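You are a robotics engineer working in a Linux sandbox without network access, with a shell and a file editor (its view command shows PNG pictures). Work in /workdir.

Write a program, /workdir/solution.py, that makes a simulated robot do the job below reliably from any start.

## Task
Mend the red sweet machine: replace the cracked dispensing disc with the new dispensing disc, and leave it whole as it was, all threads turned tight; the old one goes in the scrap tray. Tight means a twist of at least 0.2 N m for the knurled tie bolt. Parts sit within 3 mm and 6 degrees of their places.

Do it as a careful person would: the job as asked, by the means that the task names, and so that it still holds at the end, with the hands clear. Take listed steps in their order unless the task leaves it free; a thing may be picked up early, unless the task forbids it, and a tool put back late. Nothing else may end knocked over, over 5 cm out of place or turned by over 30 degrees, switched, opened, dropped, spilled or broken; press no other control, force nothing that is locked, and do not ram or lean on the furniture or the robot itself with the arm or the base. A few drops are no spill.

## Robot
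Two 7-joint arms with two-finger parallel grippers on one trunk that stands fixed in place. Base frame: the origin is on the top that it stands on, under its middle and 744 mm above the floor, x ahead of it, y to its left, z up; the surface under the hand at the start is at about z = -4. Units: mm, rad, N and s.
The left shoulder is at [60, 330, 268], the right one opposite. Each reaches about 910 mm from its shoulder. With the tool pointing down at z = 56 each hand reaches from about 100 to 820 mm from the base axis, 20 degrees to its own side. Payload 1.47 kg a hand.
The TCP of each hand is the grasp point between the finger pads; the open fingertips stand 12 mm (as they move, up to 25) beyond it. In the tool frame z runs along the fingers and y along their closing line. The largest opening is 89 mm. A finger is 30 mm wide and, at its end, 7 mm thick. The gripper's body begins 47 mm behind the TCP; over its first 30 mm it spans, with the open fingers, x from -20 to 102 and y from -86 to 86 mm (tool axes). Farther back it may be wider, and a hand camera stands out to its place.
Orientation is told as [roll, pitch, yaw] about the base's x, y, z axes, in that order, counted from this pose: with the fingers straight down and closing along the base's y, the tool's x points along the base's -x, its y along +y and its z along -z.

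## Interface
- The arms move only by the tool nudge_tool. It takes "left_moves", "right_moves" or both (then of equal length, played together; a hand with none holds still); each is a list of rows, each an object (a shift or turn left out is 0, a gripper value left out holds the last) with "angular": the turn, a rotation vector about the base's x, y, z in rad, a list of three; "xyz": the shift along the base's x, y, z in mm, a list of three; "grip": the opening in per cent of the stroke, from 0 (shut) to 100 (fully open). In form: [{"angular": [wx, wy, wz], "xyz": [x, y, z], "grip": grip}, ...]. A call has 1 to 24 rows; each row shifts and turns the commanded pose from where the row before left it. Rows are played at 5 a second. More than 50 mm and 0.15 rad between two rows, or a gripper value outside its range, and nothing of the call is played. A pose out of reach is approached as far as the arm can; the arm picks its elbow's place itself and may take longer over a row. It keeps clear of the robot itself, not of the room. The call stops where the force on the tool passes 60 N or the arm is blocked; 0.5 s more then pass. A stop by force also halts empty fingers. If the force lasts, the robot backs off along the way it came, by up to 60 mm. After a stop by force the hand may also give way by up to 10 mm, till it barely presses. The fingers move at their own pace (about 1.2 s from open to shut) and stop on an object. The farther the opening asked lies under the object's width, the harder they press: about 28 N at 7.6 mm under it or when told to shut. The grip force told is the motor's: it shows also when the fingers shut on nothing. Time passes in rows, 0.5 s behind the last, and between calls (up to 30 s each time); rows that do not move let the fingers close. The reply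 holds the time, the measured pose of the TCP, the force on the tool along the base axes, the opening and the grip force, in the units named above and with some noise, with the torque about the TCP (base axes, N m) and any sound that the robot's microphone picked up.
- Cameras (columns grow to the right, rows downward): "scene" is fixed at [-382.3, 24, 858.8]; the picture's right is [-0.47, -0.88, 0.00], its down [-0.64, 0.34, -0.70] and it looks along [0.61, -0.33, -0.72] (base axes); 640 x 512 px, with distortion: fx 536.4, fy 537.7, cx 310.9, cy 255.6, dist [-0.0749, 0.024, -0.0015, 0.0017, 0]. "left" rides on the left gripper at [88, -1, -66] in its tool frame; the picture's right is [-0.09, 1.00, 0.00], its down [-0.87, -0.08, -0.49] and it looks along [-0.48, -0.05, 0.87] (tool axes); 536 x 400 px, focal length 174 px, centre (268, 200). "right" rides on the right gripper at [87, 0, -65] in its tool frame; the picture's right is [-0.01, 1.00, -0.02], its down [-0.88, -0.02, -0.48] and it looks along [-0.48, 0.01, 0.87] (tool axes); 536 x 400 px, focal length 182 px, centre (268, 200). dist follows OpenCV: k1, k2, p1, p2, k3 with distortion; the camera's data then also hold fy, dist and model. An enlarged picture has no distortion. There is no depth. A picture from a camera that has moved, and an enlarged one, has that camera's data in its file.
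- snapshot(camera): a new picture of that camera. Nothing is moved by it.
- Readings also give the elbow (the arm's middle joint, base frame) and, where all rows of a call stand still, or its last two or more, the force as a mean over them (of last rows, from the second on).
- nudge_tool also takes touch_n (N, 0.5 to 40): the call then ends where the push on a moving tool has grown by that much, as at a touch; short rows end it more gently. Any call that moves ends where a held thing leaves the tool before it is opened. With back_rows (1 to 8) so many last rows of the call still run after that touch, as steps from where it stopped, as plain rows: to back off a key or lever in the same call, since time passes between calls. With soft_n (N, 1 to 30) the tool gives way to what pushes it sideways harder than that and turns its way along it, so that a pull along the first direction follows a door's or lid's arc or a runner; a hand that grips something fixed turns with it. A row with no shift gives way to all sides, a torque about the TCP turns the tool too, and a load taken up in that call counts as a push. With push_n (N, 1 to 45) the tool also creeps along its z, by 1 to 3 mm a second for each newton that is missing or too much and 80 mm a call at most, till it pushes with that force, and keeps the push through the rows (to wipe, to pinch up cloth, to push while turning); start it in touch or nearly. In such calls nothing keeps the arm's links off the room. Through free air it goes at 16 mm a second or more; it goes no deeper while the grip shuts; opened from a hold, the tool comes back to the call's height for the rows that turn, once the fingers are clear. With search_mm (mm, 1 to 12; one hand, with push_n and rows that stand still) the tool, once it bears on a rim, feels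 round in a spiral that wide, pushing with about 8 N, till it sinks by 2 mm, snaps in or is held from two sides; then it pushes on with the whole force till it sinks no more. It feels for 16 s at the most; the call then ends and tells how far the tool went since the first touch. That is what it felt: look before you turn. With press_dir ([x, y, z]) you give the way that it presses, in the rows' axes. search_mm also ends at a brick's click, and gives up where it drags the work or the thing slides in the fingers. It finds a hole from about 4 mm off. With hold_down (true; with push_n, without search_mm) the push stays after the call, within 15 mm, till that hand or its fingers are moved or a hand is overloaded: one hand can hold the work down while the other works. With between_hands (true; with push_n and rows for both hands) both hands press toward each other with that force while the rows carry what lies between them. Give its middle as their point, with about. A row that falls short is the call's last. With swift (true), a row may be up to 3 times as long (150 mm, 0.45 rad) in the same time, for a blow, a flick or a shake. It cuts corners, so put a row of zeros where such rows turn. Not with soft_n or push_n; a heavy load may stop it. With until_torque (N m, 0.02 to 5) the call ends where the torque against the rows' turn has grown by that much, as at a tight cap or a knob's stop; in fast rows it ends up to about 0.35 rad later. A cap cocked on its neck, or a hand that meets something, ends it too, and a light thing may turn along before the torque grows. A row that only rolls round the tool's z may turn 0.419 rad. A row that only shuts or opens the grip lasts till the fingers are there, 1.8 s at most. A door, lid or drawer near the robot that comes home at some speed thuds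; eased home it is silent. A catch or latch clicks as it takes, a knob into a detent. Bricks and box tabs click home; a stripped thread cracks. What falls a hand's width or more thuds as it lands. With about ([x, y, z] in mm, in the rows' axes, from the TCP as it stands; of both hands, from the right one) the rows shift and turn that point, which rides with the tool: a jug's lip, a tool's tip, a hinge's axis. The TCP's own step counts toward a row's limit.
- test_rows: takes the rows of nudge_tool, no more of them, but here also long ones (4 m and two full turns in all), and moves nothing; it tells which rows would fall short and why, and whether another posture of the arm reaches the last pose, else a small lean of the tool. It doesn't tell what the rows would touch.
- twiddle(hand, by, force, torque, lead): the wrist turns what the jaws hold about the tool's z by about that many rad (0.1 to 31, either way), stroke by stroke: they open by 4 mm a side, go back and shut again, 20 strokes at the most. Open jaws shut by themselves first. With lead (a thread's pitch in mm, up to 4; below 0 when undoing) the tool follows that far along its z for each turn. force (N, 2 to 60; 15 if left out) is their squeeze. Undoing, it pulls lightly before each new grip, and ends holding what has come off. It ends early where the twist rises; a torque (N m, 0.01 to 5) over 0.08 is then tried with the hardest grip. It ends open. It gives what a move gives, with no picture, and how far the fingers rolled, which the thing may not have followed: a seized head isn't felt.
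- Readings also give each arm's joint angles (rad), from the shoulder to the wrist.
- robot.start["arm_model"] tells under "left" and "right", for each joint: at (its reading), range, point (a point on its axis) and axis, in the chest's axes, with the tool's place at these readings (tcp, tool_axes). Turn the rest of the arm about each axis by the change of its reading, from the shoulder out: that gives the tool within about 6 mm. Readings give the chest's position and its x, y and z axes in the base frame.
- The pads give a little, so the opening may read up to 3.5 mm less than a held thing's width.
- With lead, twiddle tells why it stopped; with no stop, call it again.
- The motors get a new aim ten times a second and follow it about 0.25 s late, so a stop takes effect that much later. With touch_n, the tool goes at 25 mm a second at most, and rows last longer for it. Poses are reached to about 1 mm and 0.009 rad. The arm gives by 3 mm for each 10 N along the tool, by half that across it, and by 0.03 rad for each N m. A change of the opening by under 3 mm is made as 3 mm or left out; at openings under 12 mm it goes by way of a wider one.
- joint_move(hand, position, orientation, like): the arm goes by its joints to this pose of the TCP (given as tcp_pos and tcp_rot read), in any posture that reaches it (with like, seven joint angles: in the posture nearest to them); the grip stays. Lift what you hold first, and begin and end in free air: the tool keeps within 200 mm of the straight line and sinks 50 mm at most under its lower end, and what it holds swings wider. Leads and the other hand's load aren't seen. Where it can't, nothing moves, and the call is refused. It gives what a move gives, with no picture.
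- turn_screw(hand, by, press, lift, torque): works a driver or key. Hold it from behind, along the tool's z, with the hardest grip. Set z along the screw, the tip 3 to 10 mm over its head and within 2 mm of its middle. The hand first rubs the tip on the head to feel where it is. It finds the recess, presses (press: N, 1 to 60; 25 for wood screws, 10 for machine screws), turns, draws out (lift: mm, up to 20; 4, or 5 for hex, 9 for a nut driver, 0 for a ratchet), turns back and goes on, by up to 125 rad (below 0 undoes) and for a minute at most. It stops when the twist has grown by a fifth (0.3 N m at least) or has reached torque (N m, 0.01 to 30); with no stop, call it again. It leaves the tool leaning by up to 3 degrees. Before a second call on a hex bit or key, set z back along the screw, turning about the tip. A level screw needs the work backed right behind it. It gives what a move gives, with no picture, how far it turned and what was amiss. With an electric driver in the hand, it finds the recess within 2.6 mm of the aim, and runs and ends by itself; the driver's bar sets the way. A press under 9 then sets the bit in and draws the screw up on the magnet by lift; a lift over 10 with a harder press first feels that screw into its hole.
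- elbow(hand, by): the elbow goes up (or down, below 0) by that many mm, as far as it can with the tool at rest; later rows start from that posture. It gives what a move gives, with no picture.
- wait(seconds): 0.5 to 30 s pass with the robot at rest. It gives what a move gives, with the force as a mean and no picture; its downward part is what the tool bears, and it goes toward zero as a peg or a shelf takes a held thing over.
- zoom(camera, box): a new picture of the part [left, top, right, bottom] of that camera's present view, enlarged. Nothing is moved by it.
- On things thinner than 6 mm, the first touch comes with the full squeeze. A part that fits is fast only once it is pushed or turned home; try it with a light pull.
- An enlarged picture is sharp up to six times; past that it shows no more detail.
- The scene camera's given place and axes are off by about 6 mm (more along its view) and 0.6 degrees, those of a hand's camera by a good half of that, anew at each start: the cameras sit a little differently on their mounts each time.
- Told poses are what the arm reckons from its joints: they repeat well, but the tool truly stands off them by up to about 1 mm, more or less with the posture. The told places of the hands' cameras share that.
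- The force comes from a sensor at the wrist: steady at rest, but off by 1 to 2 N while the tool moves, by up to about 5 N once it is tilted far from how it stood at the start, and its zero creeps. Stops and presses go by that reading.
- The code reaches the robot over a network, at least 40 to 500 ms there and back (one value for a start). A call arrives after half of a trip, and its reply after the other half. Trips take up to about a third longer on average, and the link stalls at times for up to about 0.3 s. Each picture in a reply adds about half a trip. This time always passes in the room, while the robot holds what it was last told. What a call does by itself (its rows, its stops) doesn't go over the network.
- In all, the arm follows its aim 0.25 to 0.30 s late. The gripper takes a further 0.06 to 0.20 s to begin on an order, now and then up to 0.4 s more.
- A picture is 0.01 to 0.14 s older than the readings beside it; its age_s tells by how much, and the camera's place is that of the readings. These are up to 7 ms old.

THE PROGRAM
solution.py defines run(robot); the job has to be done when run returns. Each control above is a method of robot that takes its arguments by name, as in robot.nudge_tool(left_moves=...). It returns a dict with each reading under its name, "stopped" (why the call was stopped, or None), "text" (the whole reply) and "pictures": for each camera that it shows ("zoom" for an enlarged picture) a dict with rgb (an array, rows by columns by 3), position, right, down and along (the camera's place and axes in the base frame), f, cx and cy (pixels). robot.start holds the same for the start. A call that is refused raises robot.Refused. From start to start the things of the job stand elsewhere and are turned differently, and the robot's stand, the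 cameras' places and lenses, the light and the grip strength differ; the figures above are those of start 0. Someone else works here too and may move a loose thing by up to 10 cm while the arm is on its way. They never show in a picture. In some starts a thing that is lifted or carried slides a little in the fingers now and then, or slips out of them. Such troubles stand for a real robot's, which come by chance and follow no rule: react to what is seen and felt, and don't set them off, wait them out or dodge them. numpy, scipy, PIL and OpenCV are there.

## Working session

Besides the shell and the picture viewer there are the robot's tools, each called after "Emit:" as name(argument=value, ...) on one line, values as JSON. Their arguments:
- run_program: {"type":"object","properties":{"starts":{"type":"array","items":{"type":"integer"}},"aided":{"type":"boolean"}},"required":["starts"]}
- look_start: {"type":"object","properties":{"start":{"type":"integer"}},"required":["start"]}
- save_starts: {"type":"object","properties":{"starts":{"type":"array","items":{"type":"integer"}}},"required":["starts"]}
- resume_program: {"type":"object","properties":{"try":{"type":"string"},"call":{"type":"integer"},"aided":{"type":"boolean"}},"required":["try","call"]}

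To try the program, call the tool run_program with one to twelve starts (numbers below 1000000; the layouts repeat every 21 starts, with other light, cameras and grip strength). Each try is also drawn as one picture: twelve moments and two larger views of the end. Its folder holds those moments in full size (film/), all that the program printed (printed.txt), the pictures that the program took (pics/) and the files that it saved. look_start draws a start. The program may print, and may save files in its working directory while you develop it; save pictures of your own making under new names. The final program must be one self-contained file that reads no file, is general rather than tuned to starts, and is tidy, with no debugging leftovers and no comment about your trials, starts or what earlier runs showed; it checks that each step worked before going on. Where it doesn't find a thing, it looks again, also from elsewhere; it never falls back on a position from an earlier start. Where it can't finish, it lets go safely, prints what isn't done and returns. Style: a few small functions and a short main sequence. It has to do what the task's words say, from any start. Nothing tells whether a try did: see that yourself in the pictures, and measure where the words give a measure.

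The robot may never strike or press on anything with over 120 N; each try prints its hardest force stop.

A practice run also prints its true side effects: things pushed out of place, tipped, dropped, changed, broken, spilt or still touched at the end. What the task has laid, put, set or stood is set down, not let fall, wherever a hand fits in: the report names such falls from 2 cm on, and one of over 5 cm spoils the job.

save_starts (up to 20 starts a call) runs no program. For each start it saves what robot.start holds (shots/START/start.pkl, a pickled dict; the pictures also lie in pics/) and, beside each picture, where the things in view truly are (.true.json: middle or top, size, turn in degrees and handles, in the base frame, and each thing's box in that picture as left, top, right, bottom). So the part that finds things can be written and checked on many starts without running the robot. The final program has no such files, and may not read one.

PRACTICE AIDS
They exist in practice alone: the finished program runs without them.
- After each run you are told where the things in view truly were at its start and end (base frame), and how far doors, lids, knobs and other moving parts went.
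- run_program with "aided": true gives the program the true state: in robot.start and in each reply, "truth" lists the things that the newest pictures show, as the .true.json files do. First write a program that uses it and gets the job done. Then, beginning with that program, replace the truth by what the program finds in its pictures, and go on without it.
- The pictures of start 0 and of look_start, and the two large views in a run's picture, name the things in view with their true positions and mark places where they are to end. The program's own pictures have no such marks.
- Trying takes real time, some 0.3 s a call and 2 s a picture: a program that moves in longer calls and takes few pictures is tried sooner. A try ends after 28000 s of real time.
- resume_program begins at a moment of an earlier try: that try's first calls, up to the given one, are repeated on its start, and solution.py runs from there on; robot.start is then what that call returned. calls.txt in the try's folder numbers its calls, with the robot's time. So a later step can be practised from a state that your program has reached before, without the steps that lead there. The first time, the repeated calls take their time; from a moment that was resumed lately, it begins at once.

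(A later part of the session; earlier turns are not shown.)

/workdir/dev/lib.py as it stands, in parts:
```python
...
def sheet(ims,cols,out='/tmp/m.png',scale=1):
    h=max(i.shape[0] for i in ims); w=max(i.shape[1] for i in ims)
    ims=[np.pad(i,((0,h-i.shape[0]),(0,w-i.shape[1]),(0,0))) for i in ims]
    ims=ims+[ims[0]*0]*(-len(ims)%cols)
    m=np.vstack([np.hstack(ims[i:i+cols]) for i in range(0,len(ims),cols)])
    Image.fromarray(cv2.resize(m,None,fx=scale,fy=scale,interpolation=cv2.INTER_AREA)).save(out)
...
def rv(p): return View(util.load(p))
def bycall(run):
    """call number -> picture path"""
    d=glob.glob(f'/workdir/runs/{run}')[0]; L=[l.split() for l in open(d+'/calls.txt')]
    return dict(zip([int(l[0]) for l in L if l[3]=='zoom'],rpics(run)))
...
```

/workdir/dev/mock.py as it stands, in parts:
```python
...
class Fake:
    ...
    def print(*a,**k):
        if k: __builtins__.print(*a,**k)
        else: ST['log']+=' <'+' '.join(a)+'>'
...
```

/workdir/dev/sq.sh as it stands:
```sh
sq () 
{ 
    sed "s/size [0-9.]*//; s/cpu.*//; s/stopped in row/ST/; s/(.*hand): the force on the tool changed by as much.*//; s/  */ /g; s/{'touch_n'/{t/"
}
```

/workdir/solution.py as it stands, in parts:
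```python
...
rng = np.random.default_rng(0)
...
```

```bash
cd /workdir; source dev/sq.sh; grep -n -i "force\|limit" runs/037_start167/calls.txt | head -5; sed -n '1,5p' runs/037_start167/calls.txt; n=$(grep -n "passed its limit" runs/035_start138/log.txt | head -1 | cut -d: -f1); sed -n "$((n-8)),$((n+16))p" runs/035_start138/log.txt | sq | cut -c1-260; grep -l "passed its limit" runs/*/log.txt runs/*/printed.txt
```

```text
1 0.1 s snapshot
2 2.8 s joint_move
3 2.9 s snapshot
4 5.5 s joint_move
5 5.5 s snapshot
107 251.7 . nudge r 1r [0. 0. 0.] 0.00 > [ 348.6 -335.8 49.7] F [-0.2 -0.1 -0.1] T [ 0.03 -0.03 0.02] w 39.6 
108 253.6 . nudge r 4r [ 0. 0. 110.] -0.00 > [ 348.3 -336. 160.1] F [-0.1 0.1 0. ] T [ 0. -0.02 0.02] w 39.6 
109 253.6 measure lid True score 0.60 [ 348.36 -336.41 -4.73] yaw -0.0 moved [ 0.29 -0.15 -0.59] 
109 253.6 ===== take_off globe
110 259.4 . joint r [ 0.29 -0.31 0.01 2.08 0. 1.37 1.35] > [ 429.7 -213.1 323.7] F [-0.3 0.2 0.1] T [ 0. -0.07 0.02] w 39.6 
111 259.4 measure globe True score 0.32 [ 475.2 -185.92 106.09] yaw -0.0 moved [ 0. 0.58 -1.28] 
112 262.4 . nudge r 3r [ -0.7 0.5 -94.8] 0.00 > [ 428.3 -212.6 228.6] F [-0.1 0.1 0. ] T [ 0.03 -0.01 0.03] w 23.8 
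113 264.5 . nudge r 6r [ 0.7 -0. -21.7] 0.00 {t: 4} > [ 429.6 -212.9 207.2] F [-0.1 -0.1 0.5] T [ 0.04 -0.02 0.03] w 23.8 
114 266.8 . nudge r 1r [0. 0. 0.] 0.00 > [ 429.3 -213. 206.8] F [-0.3 0.1 0.4] T [-0.02 0. 0.03] w 4.0 ST 1 (right hand): the force on the tool passed its limit at 60 N (the readings are from after the stop); the commanded pose is now the measured one 
114 266.8 PRINT Mishap: ST 1 (right hand): the force on the tool passed its limit at 60 N (the readings are from after the stop); the commanded pose is now the measured one.
115 268.3 . nudge r 1r [0. 0. 0.] 0.00 > [ 429.2 -213. 206.9] F [-0.3 0.3 0.1] T [-0.02 -0.05 0.03] w 24.1 
116 269.8 . nudge r 3r [ 0. 0. 40.] 0.00 > [ 429. -212.7 247.5] F [-0.2 0.3 0. ] T [-0.01 -0.03 0.01] w 24.1 
116 269.8 ===== take_off globe
117 275.0 . joint r [ 0.27 -0.31 0.03 2.09 0.01 1.36 1.34] > [ 428.8 -213. 321.1] F [-0.2 0. 0.1] T [ 0.03 -0.03 0.03] w 24.1 
118 275.0 measure globe True score 0.33 [ 475.96 -186.63 106.37] yaw -0.0 moved [ 0.76 -0.71 0.28] 
119 278.0 . nudge r 3r [ 0.9 -0.3 -92. ] -0.01 > [ 429.5 -213. 229.3] F [-0.1 -0.1 0. ] T [ 0.04 -0.01 0.03] w 24.1 
120 280.9 . nudge r 6r [ 0.2 -0.3 -22.2] 0.00 {t: 4} > [ 430. -214.2 208.1] F [-0.1 0.2 -0.1] T [-0.01 -0.02 0.03] w 24.1 
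121 282.7 . nudge r 1r [0. 0. 0.] 0.00 > [ 429.9 -214.1 208. ] F [-0.6 0.2 0.2] T [ 0.02 -0.03 0.04] w 4.3 
122 283.9 . nudge r 1r [ 0. 0. 10.] 0.00 > [ 430.1 -213.4 217.5] F [-0.1 0.1 -0.9] T [-0.01 0.02 0.02] w 4.3 
123 286.5 . nudge r 8r [ -0.2 -0.7 105.5] -0.00 > [ 429.7 -214.2 323. ] F [-0.2 -0.2 -1.4] T [0.03 0.02 0.02] w 4.3 
124 288.4 . joint r [ 0.15 0.43 -0.01 1.52 0.01 1.19 0.97] > [ 646.8 -246.1 212.1] F [ 0.1 -0.1 -0.8] T [0.01 0.05 0.01] w 4.3 
125 290.0 . nudge r 3r [ 0.4 0.4 -69.6] -0.00 > [ 646.4 -245.4 141.8] F [ 0. 0.2 -0.5] T [-0.04 0.04 0.02] w 4.3 
126 294.5 . nudge r 24r [ 0. 0. -70.3] 0.00 {t: 3} > [ 646.6 -245.6 97. ] F [-0.7 0.2 0.8] T [-0.03 -0.07 0.04] w 4.3 ST 18 
127 296.0 . nudge r 1r [0. 0. 0.] 0.00 > [ 646.6 -245.6 97. ] F [-0.1 0.3 0.2] T [-0.03 -0.03 0.04] w 24.1 
128 297.7 . nudge r 4r [ 0. 0. 110.] 0.00 > [ 646.1 -245.4 206.6] F [-0.1 -0.4 0. ] T [ 0.09 -0.01 0.02] w 24.1 
runs/023_start14/log.txt
runs/028_start102/log.txt
runs/028_start106/log.txt
runs/035_start138/log.txt
runs/023_start14/printed.txt
runs/028_start102/printed.txt
runs/028_start106/printed.txt
runs/035_start138/printed.txt
runs/037_start167/printed.txt
```

```bash
cd /workdir; awk '{printf "%s:%s:%s ", $1,$2,substr($4,1,4)}' runs/037_start167/calls.txt | fold -w 220; ls runs/037_start167 runs/037_start167/film
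```

```text
1:0.1:snap 2:2.8:join 3:2.9:snap 4:5.5:join 5:5.5:snap 6:8.1:join 7:8.2:snap 8:8.3:snap 9:10.9:join 10:11.0:snap 11:13.7:join 12:13.7:snap 13:16.3:join 14:16.3:snap 15:47.9:join 16:50.0:join 17:51.8:join 18:56.0:join 19:
61.1:join 20:61.2:zoom 21:63.1:join 22:63.2:zoom 23:65.5:join 24:65.6:zoom 25:71.0:join 26:71.1:zoom 27:72.4:join 28:72.5:zoom 29:74.5:join 30:74.5:zoom 31:77.6:join 32:77.7:zoom 33:80.1:join 34:80.1:zoom 35:85.0:join 36
:85.0:zoom 37:86.9:nudg 38:88.7:nudg 39:90.1:nudg 40:93.1:nudg 41:95.1:nudg 42:96.7:nudg 43:97.5:nudg 44:98.9:nudg 45:102.4:nudg 46:103.6:nudg 47:107.0:nudg 48:107.8:nudg 49:109.2:nudg 50:112.6:nudg 51:113.8:nudg 52:117.
2:nudg 53:118.0:nudg 54:119.3:nudg 55:122.7:nudg 56:123.9:nudg 57:127.3:nudg 58:128.1:nudg 59:129.5:nudg 60:133.0:nudg 61:134.2:nudg 62:137.6:nudg 63:138.4:nudg 64:139.8:nudg 65:143.3:nudg 66:144.5:nudg 67:147.9:nudg 68:
148.7:nudg 69:149.9:nudg 70:150.7:nudg 71:151.5:nudg 72:155.8:nudg 73:157.8:nudg 74:161.2:nudg 75:161.9:nudg 76:163.3:nudg 77:164.1:nudg 78:164.9:nudg 79:168.3:nudg 80:169.5:nudg 81:173.0:nudg 82:173.8:nudg 83:175.2:nudg
 84:176.0:nudg 85:176.8:nudg 86:178.0:nudg 87:179.3:nudg 88:181.6:join 89:181.6:zoom 90:183.3:nudg 91:185.1:nudg 92:186.3:nudg 93:187.9:nudg 94:191.2:nudg 95:194.0:join 96:195.4:nudg 97:199.5:nudg 98:200.5:nudg 99:202.1:
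nudg 100:202.1:zoom 101:206.4:join 102:206.5:zoom 103:208.0:nudg 104:209.8:nudg 105:211.2:nudg 106:212.0:nudg 107:214.2:nudg 108:215.8:join 109:217.1:join 110:218.3:nudg 111:222.5:nudg 112:223.7:nudg 113:225.1:nudg 114:2
25.1:zoom 115:230.8:join 116:230.9:zoom 117:233.0:nudg 118:234.8:nudg 119:236.1:nudg 120:237.2:nudg 121:238.4:nudg 122:243.1:join 123:243.2:zoom 124:245.2:nudg 125:247.0:nudg 126:248.4:nudg 127:249.2:nudg 128:251.3:nudg 
129:253.5:join 130:255.5:nudg 131:259.2:nudg 132:260.4:nudg 133:262.6:nudg 134:262.6:zoom 135:265.7:join 136:265.7:zoom 137:270.9:join 138:270.9:zoom 139:272.6:nudg 140:274.4:nudg 141:275.7:nudg 142:276.6:nudg 143:278.8:
nudg 144:280.6:join 145:281.8:nudg 146:285.9:nudg 147:287.0:nudg 148:288.4:nudg 149:288.5:zoom 150:291.8:join 151:291.8:zoom 152:293.5:nudg 153:295.2:nudg 154:296.6:nudg 155:297.4:nudg 156:299.6:nudg 157:302.1:join 158:3
04.0:nudg 159:308.2:nudg 160:309.4:nudg 161:310.8:nudg 162:310.9:zoom 163:314.0:join 164:314.1:zoom 165:316.4:join 166:316.5:zoom 167:323.3:join 168:323.3:zoom 169:325.8:nudg 170:327.6:nudg 171:329.0:nudg 172:329.8:nudg 
173:332.0:nudg 174:333.4:join 175:334.6:nudg 176:338.7:nudg 177:339.9:nudg 178:341.3:nudg 179:341.4:zoom 180:342.9:join 181:342.9:zoom 182:352.0:join 183:352.1:zoom 184:353.7:nudg 185:355.5:nudg 186:356.7:nudg 187:357.5:
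nudg 188:359.7:nudg 189:362.4:join 190:362.4:zoom 191:364.2:nudg 192:365.0:nudg 193:369.6:nudg 194:370.8:nudg 195:372.2:nudg 196:372.3:zoom 197:376.1:join 198:376.2:zoom 199:378.5:nudg 200:380.3:nudg 201:381.7:nudg 202:3
82.5:nudg 203:384.9:nudg 204:387.4:join 205:387.5:zoom 206:390.2:nudg 207:391.0:nudg 208:394.2:nudg 209:395.6:nudg 210:397.0:nudg 211:397.1:zoom 212:403.5:join 213:403.6:zoom 214:405.3:nudg 215:407.1:nudg 216:408.6:nudg 
217:410.2:nudg 218:413.2:nudg 219:414.8:join 220:414.8:zoom 221:416.6:nudg 222:417.4:nudg 223:422.8:nudg 224:423.8:nudg 225:425.0:nudg 226:426.6:nudg 227:426.7:zoom 228:435.6:join 229:435.6:zoom 230:438.4:nudg 231:440.2:
nudg 232:441.6:nudg 233:442.4:nudg 234:444.6:nudg 235:445.9:join 236:446.0:zoom 237:448.1:nudg 238:449.1:nudg 239:452.2:nudg 240:453.4:nudg 241:455.0:nudg 242:455.0:zoom 243:459.6:join 244:459.7:zoom 245:461.3:nudg 246:4
63.1:nudg 247:464.5:nudg 248:465.3:nudg 249:468.2:nudg 250:470.6:join 251:473.2:join 252:473.3:zoom 253:475.9:nudg 254:476.7:nudg 255:479.1:nudg 256:480.1:nudg 257:481.5:nudg 258:481.6:zoom 259:484.1:join 260:484.2:zoom 
261:486.1:nudg 262:487.9:nudg 263:489.2:nudg 264:490.0:nudg 265:492.6:nudg 266:495.7:join 267:497.7:join 268:497.8:zoom 269:499.9:nudg 270:500.6:nudg 271:506.1:nudg 272:511.5:nudg 273:514.8:nudg 274:516.0:nudg 275:517.3:
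nudg 276:517.4:zoom 277:523.3:join 278:523.4:zoom 279:524.8:nudg 280:526.6:nudg 281:528.0:nudg 282:529.8:nudg 283:531.4:nudg 284:532.8:nudg 285:533.6:nudg 286:535.0:nudg 287:540.1:nudg 288:542.1:nudg 289:545.5:nudg 290:5
46.3:nudg 291:547.5:nudg 292:551.9:nudg 293:553.1:nudg 294:556.5:nudg 295:557.3:nudg 296:558.7:nudg 297:564.0:nudg 298:565.9:nudg 299:569.4:nudg 300:570.2:nudg 301:571.6:nudg 302:576.0:nudg 303:577.2:nudg 304:580.6:nudg 
305:581.4:nudg 306:582.8:nudg 307:588.1:nudg 308:591.9:nudg 309:593.1:nudg 310:596.5:nudg 311:597.3:nudg 312:598.7:nudg 313:604.1:nudg 314:608.7:nudg 315:610.6:nudg 316:614.0:nudg 317:614.8:nudg 318:616.2:nudg 319:621.7:
nudg 320:623.1:nudg 321:624.3:nudg 322:626.9:nudg 323:627.6:nudg 324:629.0:nudg 325:631.5:nudg 326:632.7:nudg 327:634.3:nudg runs/037_start167:
calls.txt
film
film.png
pics
printed.txt
solution.py

runs/037_start167/film:
00_0s.png
01_48s.png
02_78s.png
03_102s.png
04_133s.png
05_173s.png
06_218s.png
07_274s.png
08_343s.png
09_425s.png
10_527s.png
11_634s.png
```

```bash
cd /workdir; source dev/sq.sh; for r in 023_start14 028_start102 028_start106; do echo == $r; n=$(grep -n "passed its limit" runs/$r/log.txt | head -1 | cut -d: -f1); sed -n "$((n-5)),$((n+1))p" runs/$r/log.txt | sq | cut -c1-230; done; cat dev/picks.py; python3 dev/picks.py globe '0[23][0-9]_*' | cut -c1-140
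```

```text
== 023_start14
244 340.2 . nudge r 1r [0. 0. 0.] 0.28 > [ 614.2 -226.9 255.8] F [-0.1 0.1 -0.2] T [ 0. 0. -0.01] w 43.2 
244 340.2 DRIFT 0 gap -54 [-0.61 1.48 2.11 1.46 -1.53 2.12 -3.06] [-0.61 1.48 2.11 1.46 -1.53 2.12 -3.06]
245 341.2 . nudge r 2r [0.8 0.6 0.2] -0.27 > [ 615.3 -226.2 255.8] F [ 0.3 0.3 -0.2] T [-0.05 0.05 -0.01] w 43.2 
245 341.2 DRIFT 1 gap -53 [-0.61 1.48 2.11 1.46 -1.53 2.12 -2.78] [-0.61 1.48 2.11 1.45 -1.53 2.12 -2.78]
245 341.2 ===== unscrew tie bolt
246 343.9 . joint r [-0.36 1.1 1.67 1.42 -1.12 2.07 -1.69] > [ 524.9 -111.9 237.5] F [-0.5 1.2 -1.8] T [-0.15 0.01 0.01] w 41.6 stopped (right hand): the force on the tool passed its limit at 65 N (the readings are from after the 
246 343.9 . dev 1.61 [-0.32 0.46 0.79 -0.02 -0.63 0.12 -1.61] [69.04 8.09 21.21]
== 028_start102
176 344.2 . nudge r 3r [ 8.5 7.7 -93.7] 0.00 > [703.7 -21.5 58.9] F [ 0. -0.5 0.3] T [ 0.06 0. -0.01] w 30.0 
177 346.0 . nudge r 6r [ 0.5 0.4 -21.9] 0.00 {t: 4} > [705.1 -20.6 37.3] F [ 0.2 -0.4 0.8] T [ 0.06 0.02 -0.01] w 30.0 
178 347.4 . nudge r 1r [0. 0. 0.] 0.00 > [705.2 -20.6 37.3] F [ 0.2 -0.4 0.8] T [ 0.06 -0.03 -0.02] w 17.2 
179 350.7 . nudge r 9r [ 0. 0. 115.] 0.00 > [702.9 -21.6 151.8] F [ 0.2 -0.3 -0.4] T [ 0. -0.02 -0.01] w 17.2 
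179 350.7 DRIFT 23 gap -43 [ 0.5 1.15 -0.21 0.49 0.2 1.51 2.78] [ 0.51 1.23 -0.38 0.35 0.36 1.58 2.77]
180 354.1 . joint r [ 1.06 -0.35 0.13 2.51 -0.08 0.95 2.54] > [211.5 -3. 189.9] F [4.1 1.7 1.2] T [-0.24 0.01 -0.09] w 17.6 stopped (right hand): the force on the tool passed its limit at 70 N (the readings are from after the stop
180 354.1 . dev 0.15 [-0.1 0.05 0.1 -0.15 -0.09 0.08 0.12] [30.08 24.97 37.24]
== 028_start106
 83 170.0 . nudge r 4r [ 2. 0.4 -123. ] 0.17 > [ 442.9 -179.2 273.3] F [0.8 0.3 0.3] T [-0.06 0.06 0.1 ] w 43.1 
 84 171.8 . nudge r 6r [ -0.2 -0.6 -21.8] -0.00 {t: 4} > [ 442.9 -179.8 252. ] F [0. 0. 0.2] T [-0.01 0. 0.02] w 43.1 
 85 173.2 . nudge r 1r [0. 0. 0.] 0.00 > [ 443.4 -179.5 252.2] F [2.3 1.6 0.3] T [ 0. -0.03 -0.03] w 30.4 
 86 176.7 . nudge r 11r [ 0. 0. 144.7] 0.00 > [ 443. -180.3 396.9] F [ 0.3 0. -25.4] T [-0.32 -0.24 0.02] w 30.4 
 87 178.0 . joint r [-0.05 -0.16 0.15 1.57 0.68 2.41 0.9 ] > [ 270.8 -164.1 502.6] F [ -4. 2. -26.1] T [-0.06 -0.46 -0.06] w 30.4 
 88 180.9 . joint r [ 0.39 0.62 -0.17 1.14 -0.29 1.66 2.15] > [ 634.4 -263.6 252.3] F [ 1.2 3. -15.1] T [ 0.07 -0.02 0.02] w 29.9 stopped (right hand): the force on the tool passed its limit at 64 N (the readings are from after th
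 88 180.9 . dev 0.26 [ 0.02 -0.26 -0.04 0.17 0.09 -0.01 -0.07] [-27.23 -0.49 82.15]
import glob,re,sys,numpy as np
name=sys.argv[1]
for d in sorted(sum([glob.glob('/workdir/runs/'+p) for p in sys.argv[2:]],[]),key=lambda d:int(d.split('start')[1])%21):
    L=open(d+'/log.txt').read().split('\n'); out=[]
    for i,l in enumerate(L[:-6]):
        if f'measure {name} True' in l and 'touch_n' in L[i+2] and '1r [0. 0. 0.]' in L[i+3]:
            A=lambda l:[np.array(a.split(),float) for a in re.findall(r'\[([^\]]*)\]',l)]; w=lambda l:(re.findall(r' w (\S+)',l) or ['-'])[0]
            size=re.search(r'size (\S+)',l).group(1); p=A(l)[0]; g=A(L[i+3])
            if 'nudge' not in L[i+4]: continue
            out.append(f"r{np.hypot(*(g[1]-p)[:2]):.1f} h{g[1][2]-p[2]:.1f} T{g[3][2]:.2f} F{A(L[i+4])[2][2]:.1f} w {w(L[i+3])} {w(L[i+4])} {w(L[i+5])}")
    if out: print(d.split('/')[-1].replace('_start','/'),size,' | '.join(out[:2]))
030/126 0.945 r48.8 h94.5 T0.00 F-0.7 w 4.3 4.3 4.3 | r49.4 h94.3 T-0.04 F-0.5 w 4.3 4.3 4.3
036/147 0.944 r48.7 h94.1 T0.00 F-1.8 w 3.7 3.7 3.7 | r48.5 h94.2 T0.02 F-1.6 w 4.8 4.8 4.8Traceback (most recent call last):
  File "/workdir/dev/picks.py", line 4, in <module>
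    L=open(d+'/log.txt').read().split('\n'); out=[]
      ~~~~^^^^^^^^^^^^^^
FileNotFoundError: [Errno 2] No such file or directory: '/workdir/runs/034_start126/log.txt'
```

```bash
cd /workdir; python3 dev/picks.py globe '02[4-9]_*' '03[056]_*' 2>&1 | cut -c1-140; source dev/sq.sh; for r in 030_start126 030_start127 035_start146 036_start150; do grep -A7 "===== take_off globe" runs/$r/log.txt | sq | cut -c1-160 | grep nudge; done
```

```text
Traceback (most recent call last):
  File "/workdir/dev/picks.py", line 8, in <module>
    size=re.search(r'size (\S+)',l).group(1); p=A(l)[0]; g=A(L[i+3])
                                                ~^^^
  File "/workdir/dev/picks.py", line 7, in <lambda>
    A=lambda l:[np.array(a.split(),float) for a in re.findall(r'\[([^\]]*)\]',l)]; w=lambda l:(re.findall(r' w (\S+)',l) or ['-'])[0]
                ~~~~~~~~^^^^^^^^^^^^^^^^^
ValueError: could not convert string to float: '98.0,'
118 289.4 . nudge r 3r [ 0.6 0.2 -92.4] 0.00 > [ 226.4 -134.7 214.8] F [-0.4 0.2 0.3] T [-0.03 -0.05 0. ] w 23.8 
119 291.6 . nudge r 6r [ 0.3 0.1 -22.6] 0.00 {t: 4} > [ 226.4 -134.2 192.4] F [-0.4 0.1 0.3] T [-0.01 -0.07 -0.01] w 23.8 
120 293.5 . nudge r 1r [0. 0. 0.] 0.00 > [ 226.4 -134.2 192.5] F [-0.4 0.2 0.4] T [-0.03 -0.08 0. ] w 4.3 
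121 294.7 . nudge r 1r [ 0. 0. 10.] 0.00 > [ 226.1 -134.6 202.2] F [-0.8 -0.1 -0.7] T [ 0.03 -0.15 -0.01] w 4.3 
122 297.3 . nudge r 8r [ 0.3 0.4 105.3] -0.00 > [ 227. -134.1 308.7] F [-0.5 0.1 -0.5] T [ 0.01 -0.1 -0.01] w 4.3 
120 242.6 . nudge r 3r [ 0.1 0.5 -94.1] -0.00 > [ 488.4 -167.3 229. ] F [ 0.1 0.4 -0.1] T [-0.07 0. 0.01] w 24.5 
121 244.5 . nudge r 6r [ -0.5 -0.3 -21. ] -0.00 {t: 4} > [ 487.3 -167.9 208.4] F [0.3 0.1 0. ] T [-0.02 0.03 0.01] w 24.5 
122 245.9 . nudge r 1r [0. 0. 0.] 0.00 > [ 487.3 -168.4 208.5] F [0.2 0.4 0. ] T [-0.07 0.01 -0.01] w 4.9 
123 246.7 . nudge r 1r [ 0. 0. 10.] 0.00 > [ 487.4 -168.6 218.8] F [ 0.3 0.2 -0.6] T [-0.03 -0.01 0.01] w 4.9 
124 249.0 . nudge r 8r [ -0.1 0.2 104.7] -0.00 > [ 487.3 -168.3 323.3] F [ 0.5 0.1 -1.3] T [-0.02 0.01 0. ] w 4.9 
119 245.3 . nudge r 3r [ -1.1 1.1 -93.6] -0.00 > [ 362.1 -130.8 212.2] F [-0.3 0. -0.1] T [ 0. -0.04 0. ] w 23.6 
120 247.2 . nudge r 6r [ 0.3 -0.6 -22.3] -0.00 {t: 4} > [ 361.8 -131.4 190.1] F [-0.2 0. 0.3] T [ 0. -0.03 0. ] w 23.6 
121 248.7 . nudge r 1r [0. 0. 0.] 0.00 > [ 361.8 -131.6 189.9] F [-0.4 -0.1 0.1] T [ 0. -0.04 -0.01] w 4.8 
122 249.6 . nudge r 1r [ 0. 0. 10.] 0.00 > [ 361.7 -131.6 200.4] F [ 0.1 -0.1 -0.7] T [ 0.02 0.04 -0.01] w 4.8 
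123 251.8 . nudge r 8r [ 0.1 0. 104.5] -0.00 > [ 361.8 -131.8 304.3] F [-0.3 0.2 -1.1] T [-0.03 -0.02 -0.01] w 4.8 
125 273.4 . nudge l 3r [ 0.4 -1.2 -93.4] -0.00 > [211.5 116.9 225. ] F [-0.2 -0.1 -0.2] T [ 0.02 -0.03 0. ] w 24.4 
126 275.4 . nudge l 6r [ -0.3 0.4 -22.3] -0.00 {t: 4} > [211.2 117.4 202.5] F [-0.2 -0.4 0. ] T [ 0.07 -0.03 0. ] w 24.4 
127 277.0 . nudge l 1r [0. 0. 0.] 0.00 > [211.3 117.3 202.6] F [-0.2 -0.3 0.1] T [ 0.04 -0.04 0. ] w 5.2 
128 278.0 . nudge l 1r [ 0. 0. 10.] 0.00 > [211.2 118.2 212.9] F [-0.3 -0.3 -1. ] T [ 0.03 -0.06 0. ] w 5.2 
129 280.5 . nudge l 8r [ 0.1 -0.9 104.7] 0.00 > [211. 117. 316.9] F [-0.2 -0.3 -1. ] T [ 0.02 -0.05 0. ] w 5.2 
```

```bash
cd /workdir; cat > /tmp/a.py <<'E'
import sys; sys.path.insert(0,'/workdir/dev')
from lib import *
P=bycall('037_start167')
sheet([cv2.resize(rv(P[k]).rgb,(640,478)) for k in (116,123,134,229)],2)
E
python3 /tmp/a.py
```

```text
(no output)
```

View /tmp/m.png

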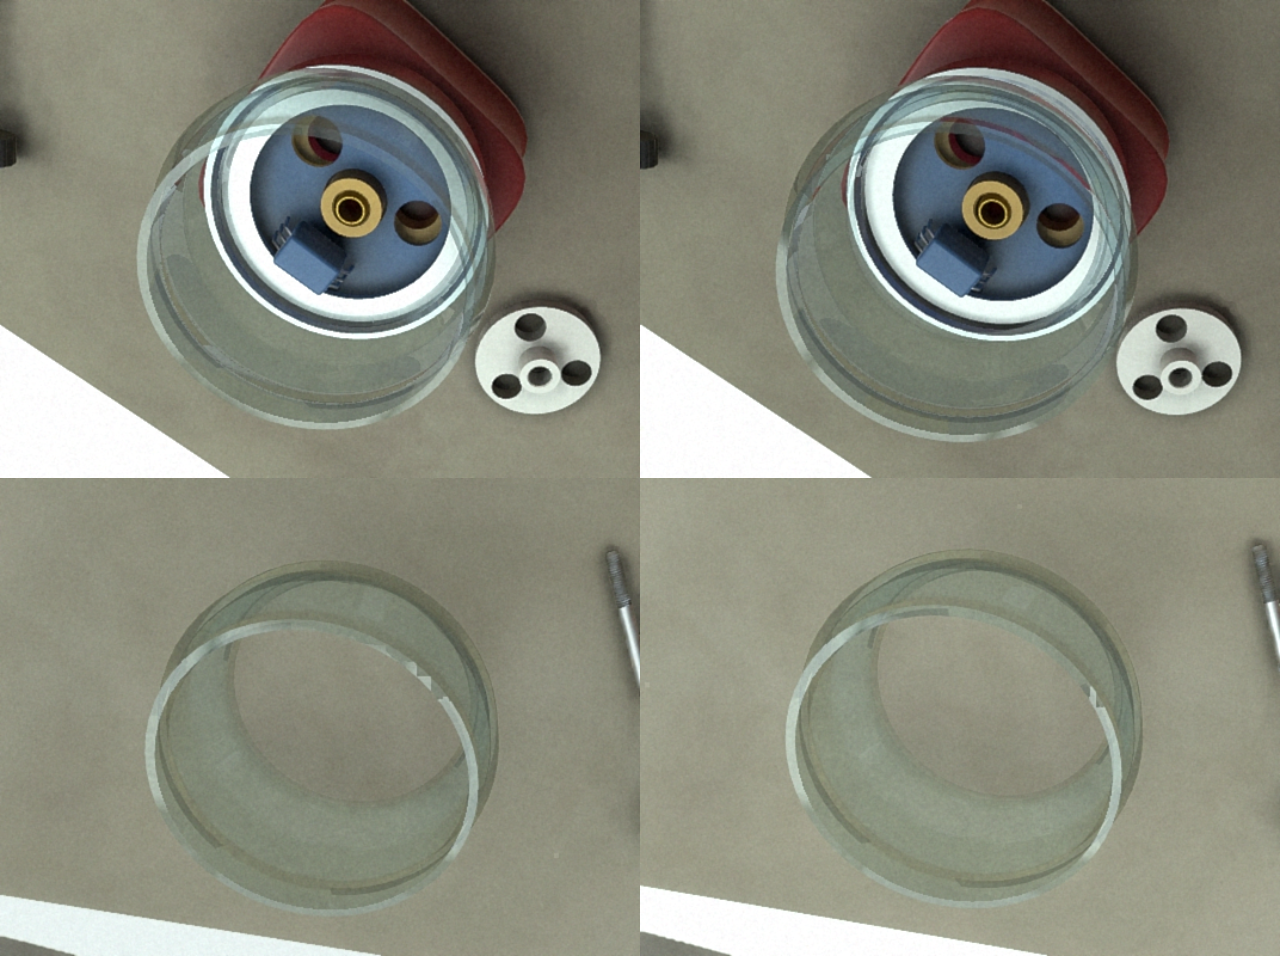

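```bash
cd /workdir; python3 dev/picks.py globe '028_*' '029_*' '03[056]_*' 2>&1 | cut -c1-140
```

```text
Traceback (most recent call last):
  File "/workdir/dev/picks.py", line 8, in <module>
    size=re.search(r'size (\S+)',l).group(1); p=A(l)[0]; g=A(L[i+3])
                                                ~^^^
  File "/workdir/dev/picks.py", line 7, in <lambda>
    A=lambda l:[np.array(a.split(),float) for a in re.findall(r'\[([^\]]*)\]',l)]; w=lambda l:(re.findall(r' w (\S+)',l) or ['-'])[0]
                ~~~~~~~~^^^^^^^^^^^^^^^^^
ValueError: could not convert string to float: '98.0,'
```

```bash
cd /workdir; cat dev/tighttest.py | head -20; cp solution.py dev/solution_037.py; cat > dev/globetest.py <<'E'
import numpy as np, re
from scipy.spatial.transform import Rotation
np.set_printoptions(suppress=True,precision=2,linewidth=200)
def run(robot):
    S={'r':robot.start}
    def go(rows,**k):
        S['r']=r=robot.nudge_tool(right_moves=rows,**k); return r
    def show(tag):
        r=S['r']; print(tag,r['t'],np.array(r['right_tcp_pos']),np.array(r['right_tcp_rot']),np.array(r['right_force']),r['right_grip_width'],r['right_finger_force'],r['stopped'])
    show('start')
    go([{'grip':0}]); show('shut'); print(S['r']['text'][:900])
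    go([{'grip':27}]); show('open')
    go([{'grip':0}]); show('shut')
    go([{'grip':27}]); show('open')
    go([{'grip':g/.89} for g in (20.5,17,13.5,10,6.8,3.6,0)]); show('ramp')
    go([{'grip':27}]); show('open')
    for g in 12,8.5,5,1.5: go([{'grip':g/.89}]); show(g)
E
cp dev/globetest.py solution.py
```

```text
import numpy as np
def run(robot):
    s = min(('left', 'right'), key=lambda s: robot.start[s + '_grip_width'])
    out = []
    def go(rows, **k):
        r = robot.nudge_tool(**{s + '_moves': rows}, **k)
        T = {t['name']: t for t in robot.snapshot(camera=s).get('truth', [])}
        out.append(f"{r[s + '_wrist_torque'][2]}@{np.degrees(r[s + '_tcp_rot'][2]):.1f}/" + '/'.join(str(round(T.get(n, {}).get('yaw', 999))) for n in ('knurled tie bolt', 'sweet machine body')))
    go([{'xyz': [0, 0, 0]}] * 2)
    for _ in range(12): go([{'angular': [0, 0, -.02]}])
    print(*out)
    raise RuntimeError('measurement only')
```

Emit:
resume_program(try="037_start167", call=118)

```text
start 167: the program ran to its end; ended at 248 s after 10 calls; force stops 1, the hardest at 107 N; side effects: gum globe is still touched; picture: runs/038_start167/film.png
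truly, at the start (base frame, mm): sweet machine body middle [421.0, -130.0, 45.0], turned 108.0 degrees; new dispensing disc middle [401.0, 27.0, 4.0], turned -138.0 degrees; brush plate middle [413.0, -133.0, 96.0], turned 108.0 degrees; globe collar middle [413.0, -133.0, 87.0], turned 108.0 degrees; sweet machine globe middle [413.0, -133.0, 135.0], turned 108.0 degrees; sweet machine lid middle [413.0, -133.0, 187.0], turned 108.0 degrees; knurled tie bolt middle [413.0, -133.0, 154.0], turned 108.0 degrees; cracked dispensing disc middle [413.0, -133.0, 85.0], turned 108.0 degrees; gum scrap top [262.0, 149.0, -6.0], turned 88.0 degrees; scrap tray middle [262.0, 149.0, 5.0], turned 88.0 degrees; bolt stand middle [518.0, 227.0, 24.0], turned 142.0 degrees
truly, at the end (base frame, mm): sweet machine body middle [418.0, -131.0, 45.0], turned 108.0 degrees; new dispensing disc middle [401.0, 27.0, 4.0], turned -138.0 degrees; brush plate middle [410.0, -134.0, 96.0], turned 108.0 degrees; globe collar middle [412.0, -133.0, 87.0], turned 108.0 degrees; sweet machine globe middle [416.0, -133.0, 141.0], turned 112.0 degrees; sweet machine lid middle [219.0, -59.0, 9.0], turned 155.0 degrees; knurled tie bolt middle [545.0, -285.0, -1.0], turned -77.0 degrees; cracked dispensing disc middle [410.0, -134.0, 85.0], turned 108.0 degrees; gum scrap top [262.0, 149.0, -6.0], turned 88.0 degrees; scrap tray middle [262.0, 149.0, 5.0], turned 88.0 degrees; bolt stand middle [518.0, 227.0, 24.0], turned 142.0 degrees
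start 234.8 [ 370.3 -108.3  191.8] [-0.    0.    1.05] [0.2 0.2 0.3] 23.6 0.0 None
shut 236.1 [ 370.4 -108.   193. ] [-0.01  0.    1.05] [-1.1  0.6  2.2] 4.4 26.2 stopped in row 1 (right hand): the force on the tool passed its limit at 107 N (the readings are from after the stop); the commanded pose is now the measured one
t: 236.1
left_tcp_pos: [-180.0, 329.8, 397.9]
left_tcp_rot: [0.002, 0.0, 3.142]
left_force: [0.3, 0.0, 0.0]
left_mean force: [0.47, 0.07, -0.07]
left_wrist_torque: [0.0, 0.05, 0.0]
left_grip_width: 88.7
left_finger_force: 0.1
left_joint angles: [2.229, -0.915, 0.44, 2.154, 0.356, 1.838, 2.606]
left_elbow: [167.0, 504.1, 484.1]
right_tcp_pos: [370.4, -108.0, 193.0]
right_tcp_rot: [-0.01, 0.002, 1.049]
right_force: [-1.1, 0.6, 2.2]
right_mean force: [-2.03, -2.05, 8.08]
right_wrist_torque: [-0.18, -0.1, -0.04]
right_grip_width: 4.4
right_finger_force: 26.2
right_joint angles: [0.559, -0.255, 0.065, 2.414, 0.007, 0.981, 2.709]
right_elbow: [38.1, -340.1, 565.1]
right joints allow a turn about the tool's z of: [0.349, -6.283]
chest position: [0.1, 0.2, 267.9]
chest axes: [[1.0, 0.0, 0.0], [0.0, 1.0, 0.0], [0.0, 0.0, 1.0]]
stops so far: 1, the hardest at 107 N
stopped in row 1 (right hand): t
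open 237.0 [ 369.7 -108.5  191.8] [-0.   -0.    1.05] [-0.4  0.   0.5] 24.0 0.0 None
shut 238.4 [ 369.8 -108.7  192.4] [-0.01  0.    1.05] [-1.2  0.2  2.1] 4.4 25.9 None
open 239.6 [ 369.7 -108.7  192.3] [-0.01  0.    1.05] [-0.1 -0.2  0.5] 24.0 0.0 None
ramp 241.8 [ 369.7 -108.7  192.8] [-0.01  0.    1.05] [-0.2 -0.3  1.7] 3.6 25.7 None
open 243.0 [ 369.8 -108.8  191.9] [-0.01 -0.    1.04] [0.1 0.2 0.3] 24.0 0.1 None
12 244.0 [ 369.8 -108.7  191.9] [-0.01 -0.    1.04] [ 0.1 -0.1  0.1] 12.1 0.1 None
8.5 245.3 [ 369.8 -108.7  191.9] [-0.01 -0.    1.04] [0.1 0.1 0. ] 8.0 0.0 None
5 246.7 [ 369.7 -108.7  191.8] [-0.01 -0.    1.04] [-0.2  0.1  0. ] 5.6 0.2 None
1.5 247.8 [ 369.9 -108.8  192.4] [-0.01  0.    1.04] [-0.1 -0.4  1.7] 4.1 26.0 None
```

```bash
cd /workdir; ls dev/solution_037.py; cat > dev/globehead.py <<'E'
import numpy as np, re
np.set_printoptions(suppress=True,precision=2,linewidth=200)
S={}
def go(rows,**k):
    S['r']=r=S['robot'].nudge_tool(right_moves=rows,**k); return r
def show(tag):
    r=S['r']; print(tag,r['t'],np.array(r['right_tcp_pos']),np.array(r['right_force']),r.get('right_mean force'),r['right_grip_width'],r['right_finger_force'],(r['stopped'] or '')[40:90])
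def run(robot):
    S.update(robot=robot,r=robot.start); test(robot)
E
cat dev/globehead.py > solution.py; cat >> solution.py <<'E'
def test(robot):
    for g in 16,12,8.5,5,0: go([{'grip':g/.89}]); show(g)
    go([{'grip':27}]); show('open')
E
```

```text
dev/solution_037.py
```

Emit:
resume_program(try="037_start167", call=118)

```text
start 167: the program ran to its end; ended at 243 s after 6 calls; force stops 0; side effects: none; picture: runs/039_start167/film.png
truly, at the start (base frame, mm): sweet machine body middle [421.0, -130.0, 45.0], turned 108.0 degrees; new dispensing disc middle [401.0, 27.0, 4.0], turned -138.0 degrees; brush plate middle [413.0, -133.0, 96.0], turned 108.0 degrees; globe collar middle [413.0, -133.0, 87.0], turned 108.0 degrees; sweet machine globe middle [413.0, -133.0, 135.0], turned 108.0 degrees; sweet machine lid middle [413.0, -133.0, 187.0], turned 108.0 degrees; knurled tie bolt middle [413.0, -133.0, 154.0], turned 108.0 degrees; cracked dispensing disc middle [413.0, -133.0, 85.0], turned 108.0 degrees; gum scrap top [262.0, 149.0, -6.0], turned 88.0 degrees; scrap tray middle [262.0, 149.0, 5.0], turned 88.0 degrees; bolt stand middle [518.0, 227.0, 24.0], turned 142.0 degrees
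truly, at the end (base frame, mm): sweet machine body middle [418.0, -131.0, 45.0], turned 108.0 degrees; new dispensing disc middle [401.0, 27.0, 4.0], turned -138.0 degrees; brush plate middle [410.0, -134.0, 96.0], turned 108.0 degrees; globe collar middle [411.0, -135.0, 87.0], turned 107.0 degrees; sweet machine globe middle [411.0, -135.0, 135.0], turned 111.0 degrees; sweet machine lid middle [219.0, -59.0, 9.0], turned 155.0 degrees; knurled tie bolt middle [545.0, -285.0, -1.0], turned -77.0 degrees; cracked dispensing disc middle [410.0, -133.0, 85.0], turned 108.0 degrees; gum scrap top [262.0, 149.0, -6.0], turned 88.0 degrees; scrap tray middle [262.0, 149.0, 5.0], turned 88.0 degrees; bolt stand middle [518.0, 227.0, 24.0], turned 142.0 degrees
16 236.0 [ 370.3 -108.3  191.8] [0.2 0.3 0.3] [0.14, 0.21, 0.36] 15.6 0.1 
12 237.3 [ 370.3 -108.3  191.7] [0.  0.2 0.3] [0.12, 0.2, 0.37] 11.6 0.0 
8.5 238.7 [ 370.3 -108.3  191.7] [0.1 0.3 0.3] [0.11, 0.23, 0.33] 9.2 0.1 
5 240.1 [ 370.3 -108.3  191.6] [0.1 0.1 0.2] [0.12, 0.21, 0.34] 4.8 0.0 
0 241.3 [ 370.6 -108.7  193.8] [-6.4 -7.4  3.7] [-0.03, 0.01, 0.48] 8.0 26.7 
open 242.7 [ 370.8 -108.3  191.4] [-0.2  0.   0.4] [-0.48, 0.75, 0.71] 24.0 0.0
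```

```bash
cd /workdir; cat >> dev/globehead.py <<'E'
def truth():
    T={t['name']:t for t in S['robot'].snapshot(camera='right').get('truth',[])}
    g=T['sweet machine globe']; return np.array(g['centre']),g['yaw'],g
def pos(): return np.array(S['r']['right_tcp_pos'])
def yaw(): return S['r']['right_tcp_rot'][2]
def to(p,y,n=1):
    n=max(n,int(abs(y-yaw())/.14)+1)
    go([{'xyz':((p-pos())/n).tolist(),'angular':[-S['r']['right_tcp_rot'][0]*0,0,(y-yaw())/n]}]*n)
def rim(c,y,r,z): return np.r_[c[:2]+r*np.array([-np.sin(y),np.cos(y)]),z]
def trial(y,z,shut,r=48.7):
    c,g0,_=S.get('T') or truth(); S.setdefault('c0',c)
    if c[2]>S['c0'][2]+1.5:
        to(rim(c,yaw(),r,191),yaw()); go([{'grip':0}]); go([{'xyz':[0,0,8]}]*2); c=truth()[0]; go([{'xyz':[*(S['c0']-c)[:2],0]}]); go([{'xyz':[0,0,-2]}]*12,touch_n=3); go([{'grip':27}]); c,g0,_=truth(); print('reseated',c)
    to(rim(c,y,r,z),y); p=pos(); stop=''
    for rows in shut:
        R=go([{'grip':g/.89} for g in rows]); stop+=''.join(re.findall(r'at \d+ N',R['stopped'] or ''))
    go([{'grip':27}]); S['T']=c1,g1,_=truth()
    print(f"a{(np.degrees(y)-g0)%360:.0f} r{np.hypot(*(p-c)[:2]):.1f} z{p[2]:.1f} w{R['right_grip_width']} f{R['right_finger_force']:.0f} F{np.linalg.norm(R['right_force']):.1f} d{np.linalg.norm(c1-c):.1f}/{g1-g0:.0f} {stop}",end=' | ')
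E
cat dev/globehead.py > solution.py; cat >> solution.py <<'E'
def test(robot):
    print(truth()[2])
    for k in range(30): trial(1.05+.03*((k+3)%30-3),191.8,[[0]])
E
```

```text
(no output)
```

Emit:
resume_program(try="037_start167", call=118, aided=true)

```text
start 167: the program ran to its end; ended at 344 s after 122 calls; force stops 0; side effects: none; picture: runs/040_start167/film.png
truly, at the start (base frame, mm): sweet machine body middle [421.0, -130.0, 45.0], turned 108.0 degrees; new dispensing disc middle [401.0, 27.0, 4.0], turned -138.0 degrees; brush plate middle [413.0, -133.0, 96.0], turned 108.0 degrees; globe collar middle [413.0, -133.0, 87.0], turned 108.0 degrees; sweet machine globe middle [413.0, -133.0, 135.0], turned 108.0 degrees; sweet machine lid middle [413.0, -133.0, 187.0], turned 108.0 degrees; knurled tie bolt middle [413.0, -133.0, 154.0], turned 108.0 degrees; cracked dispensing disc middle [413.0, -133.0, 85.0], turned 108.0 degrees; gum scrap top [262.0, 149.0, -6.0], turned 88.0 degrees; scrap tray middle [262.0, 149.0, 5.0], turned 88.0 degrees; bolt stand middle [518.0, 227.0, 24.0], turned 142.0 degrees
truly, at the end (base frame, mm): sweet machine body middle [418.0, -132.0, 45.0], turned 108.0 degrees; new dispensing disc middle [401.0, 27.0, 4.0], turned -138.0 degrees; brush plate middle [411.0, -134.0, 96.0], turned 108.0 degrees; globe collar middle [412.0, -133.0, 87.0], turned 109.0 degrees; sweet machine globe middle [413.0, -133.0, 135.0], turned 118.0 degrees; sweet machine lid middle [219.0, -59.0, 9.0], turned 155.0 degrees; knurled tie bolt middle [545.0, -285.0, -1.0], turned -77.0 degrees; cracked dispensing disc middle [410.0, -134.0, 85.0], turned 108.0 degrees; gum scrap top [262.0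, 149.0, -6.0], turned 88.0 degrees; scrap tray middle [262.0, 149.0, 5.0], turned 88.0 degrees; bolt stand middle [518.0, 227.0, 24.0], turned 142.0 degrees
{'name': 'sweet machine globe', 'centre': [413.0, -133.0, 135.0], 'size': [120.0, 117.0, 81.0], 'yaw': 109.0, 'tilt': 0, 'foot_top_z': [95.0, 175.0]}
a311 r48.4 z192.0 w4.1 f26 F2.0 d1.0/-1  | a314 r48.1 z191.8 w4.4 f26 F3.1 d1.4/-2  | a318 r49.3 z192.4 w4.8 f26 F3.1 d0.0/0  | a319 r49.1 z191.4 w4.8 f27 F2.0 d0.0/1  | a320 r48.2 z192.2 w4.8 f27 F2.8 d0.0/0  | a322 r49.2 z191.0 w4.8 f27 F0.4 d1.0/1  | a322 r49.9 z191.9 w4.8 f27 F0.6 d1.0/1  | a323 r48.8 z192.0 w4.8 f27 F2.3 d0.0/0  | a325 r49.0 z192.2 w4.8 f27 F2.3 d0.0/0  | a327 r48.4 z191.4 w4.8 f26 F2.8 d0.0/0  | a328 r48.7 z192.2 w4.4 f26 F2.8 d0.0/1  | a329 r49.7 z191.1 w4.4 f26 F2.7 d1.0/0  | a331 r48.7 z191.6 w4.4 f26 F2.6 d1.0/0  | a333 r48.6 z192.5 w3.6 f26 F2.1 d0.0/0  | a334 r48.5 z191.0 w3.6 f26 F1.9 d0.0/0  | a336 r48.7 z192.2 w3.6 f25 F1.1 d0.0/1  | a337 r48.7 z191.7 w3.6 f26 F2.6 d0.0/0  | a338 r47.8 z191.8 w4.1 f26 F2.7 d0.0/-1  | a341 r48.0 z191.1 w4.4 f26 F3.0 d0.0/0  | a343 r49.3 z192.4 w4.8 f26 F1.0 d0.0/-1  | a346 r48.9 z192.1 w4.8 f27 F2.6 d0.0/0  | a347 r48.4 z191.6 w4.8 f26 F3.0 d0.0/0  | a349 r49.0 z192.5 w4.8 f27 F2.0 d1.0/0  | a351 r48.9 z191.8 w4.8 f27 F3.1 d0.0/1  | a351 r48.5 z192.0 w4.8 f27 F4.0 d0.0/1  | a352 r48.2 z191.7 w4.8 f27 F4.7 d0.0/1  | a353 r47.1 z191.9 w5.3 f27 F6.5 d0.0/3  | a300 r48.6 z191.5 w5.6 f27 F4.8 d1.0/1  | a301 r48.1 z191.5 w5.3 f26 F3.5 d1.0/0  | a302 r49.5 z191.8 w4.8 f27 F3.1 d0.0/2  |
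```

```bash
cd /workdir; cat > dev/globehead.py <<'E'
import numpy as np, re
from scipy.spatial.transform import Rotation as Ro
np.set_printoptions(suppress=True,precision=2,linewidth=200)
S={}; rng=np.random.default_rng(1)
def go(rows,**k):
    S['r']=r=S['robot'].nudge_tool(right_moves=rows,**k); return r
def show(tag):
    r=S['r']; print(tag,r['t'],np.array(r['right_tcp_pos']),np.array(r['right_force']),r.get('right_mean force'),r['right_grip_width'],r['right_finger_force'],(r['stopped'] or '')[40:90])
def run(robot):
    S.update(robot=robot,r=robot.start); test(robot)
def truth():
    g={t['name']:t for t in S['r'].get('truth',[])}.get('sweet machine globe') or {t['name']:t for t in S['robot'].snapshot(camera='right')['truth']}['sweet machine globe']
    return np.array(g['centre']),g['yaw']
def pos(): return np.array(S['r']['right_tcp_pos'])
def rot(): return Ro.from_euler('xyz',S['r']['right_tcp_rot'])
def yaw(): return S['r']['right_tcp_rot'][2]
def to(tip,y,tilt=0,roll=0):
    R=Ro.from_euler('xyz',[roll,tilt,y]); w=(R*rot().inv()).as_rotvec(); n=int(np.linalg.norm(w)/.14)+1
    go([{'xyz':((tip+R.apply([0,0,24.7])-pos())/n).tolist(),'angular':(w/n).tolist()}]*n)
def rim(c,y,r,depth): return np.r_[c[:2]+r*np.array([-np.sin(y),np.cos(y)]),174.5-depth]
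def trial(a,depth,shut=[[0]],r=48.7,tilt=0,roll=0,twist=0):
    c,g0=truth(); S.setdefault('c0',c)
    for _ in range(4):
        if c[2]<S['c0'][2]+1.5: break
        to(rim(c,yaw(),r,7),yaw()); go([{'grip':0}]); go([{'xyz':[0,0,8]}]*2); c=truth()[0]; go([{'xyz':[*(S['c0']-c)[:2]+rng.normal(0,1,2),0]}]); go([{'xyz':[0,0,-2]}]*12,touch_n=3); go([{'grip':27}]); c,g0=truth()
    y=np.radians((a+g0-60+11.25)%22.5+60-11.25)
    to(rim(c,y,r,depth-14*abs(np.sin(tilt))),y+twist,tilt,roll); stop=''
    for rows in shut:
        R=go([{'grip':g/.89} for g in rows]); stop+=''.join(re.findall(r'at \d+ N',R['stopped'] or ''))
    go([{'grip':27}]); c1,g1=truth(); F=np.linalg.norm(R['right_force']); w=R['right_grip_width']; dg=(g1-g0+180)%360-180
    bad=bool(stop or np.linalg.norm(c1-c)>2.3 or abs(dg)>3 or F>8 or w>6.2)
    if bad: print(f"a{a:.1f} r{r:.1f} depth{depth:.1f} w{w} F{F:.1f} d{np.linalg.norm(c1-c):.1f}/{dg:.0f} {stop}")
    return bad,w,F
E
cat dev/globehead.py > solution.py; cat >> solution.py <<'E'
def test(robot):
    print('truth' in go([{'grip':27}]))
    R=np.array([trial(334.5+rng.uniform(-2,2),rng.uniform(6,10.5),r=48.7+rng.uniform(-.7,.7)) for k in range(150)])
    print(R[:,0].sum(),R[:,1].mean(),R[:,1].std(),R[:,2].mean())
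E
```

```text
(no output)
```

Emit:
resume_program(try="037_start167", call=118, aided=true)

```text
start 167: the program ran to its end; ended at 766 s after 451 calls; force stops 0; side effects: the hand isn't clear of gum globe; picture: runs/041_start167/film.png
truly, at the start (base frame, mm): sweet machine body middle [421.0, -130.0, 45.0], turned 108.0 degrees; new dispensing disc middle [401.0, 27.0, 4.0], turned -138.0 degrees; brush plate middle [413.0, -133.0, 96.0], turned 108.0 degrees; globe collar middle [413.0, -133.0, 87.0], turned 108.0 degrees; sweet machine globe middle [413.0, -133.0, 135.0], turned 108.0 degrees; sweet machine lid middle [413.0, -133.0, 187.0], turned 108.0 degrees; knurled tie bolt middle [413.0, -133.0, 154.0], turned 108.0 degrees; cracked dispensing disc middle [413.0, -133.0, 85.0], turned 108.0 degrees; gum scrap top [262.0, 149.0, -6.0], turned 88.0 degrees; scrap tray middle [262.0, 149.0, 5.0], turned 88.0 degrees; bolt stand middle [518.0, 227.0, 24.0], turned 142.0 degrees
truly, at the end (base frame, mm): sweet machine body middle [419.0, -132.0, 45.0], turned 108.0 degrees; new dispensing disc middle [401.0, 27.0, 4.0], turned -138.0 degrees; brush plate middle [411.0, -135.0, 96.0], turned 108.0 degrees; globe collar middle [412.0, -136.0, 87.0], turned 108.0 degrees; sweet machine globe middle [412.0, -136.0, 135.0], turned 97.0 degrees; sweet machine lid middle [219.0, -59.0, 9.0], turned 155.0 degrees; knurled tie bolt middle [545.0, -285.0, -1.0], turned -77.0 degrees; cracked dispensing disc middle [411.0, -135.0, 85.0], turned 108.0 degrees; gum scrap top [262.0, 149.0, -6.0], turned 88.0 degrees; scrap tray middle [262.0, 149.0, 5.0], turned 88.0 degrees; bolt stand middle [518.0, 227.0, 24.0], turned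 142.0 degrees
True
0.0 3.8506666666666676 0.3645539130986739 1.8599265205802318
```

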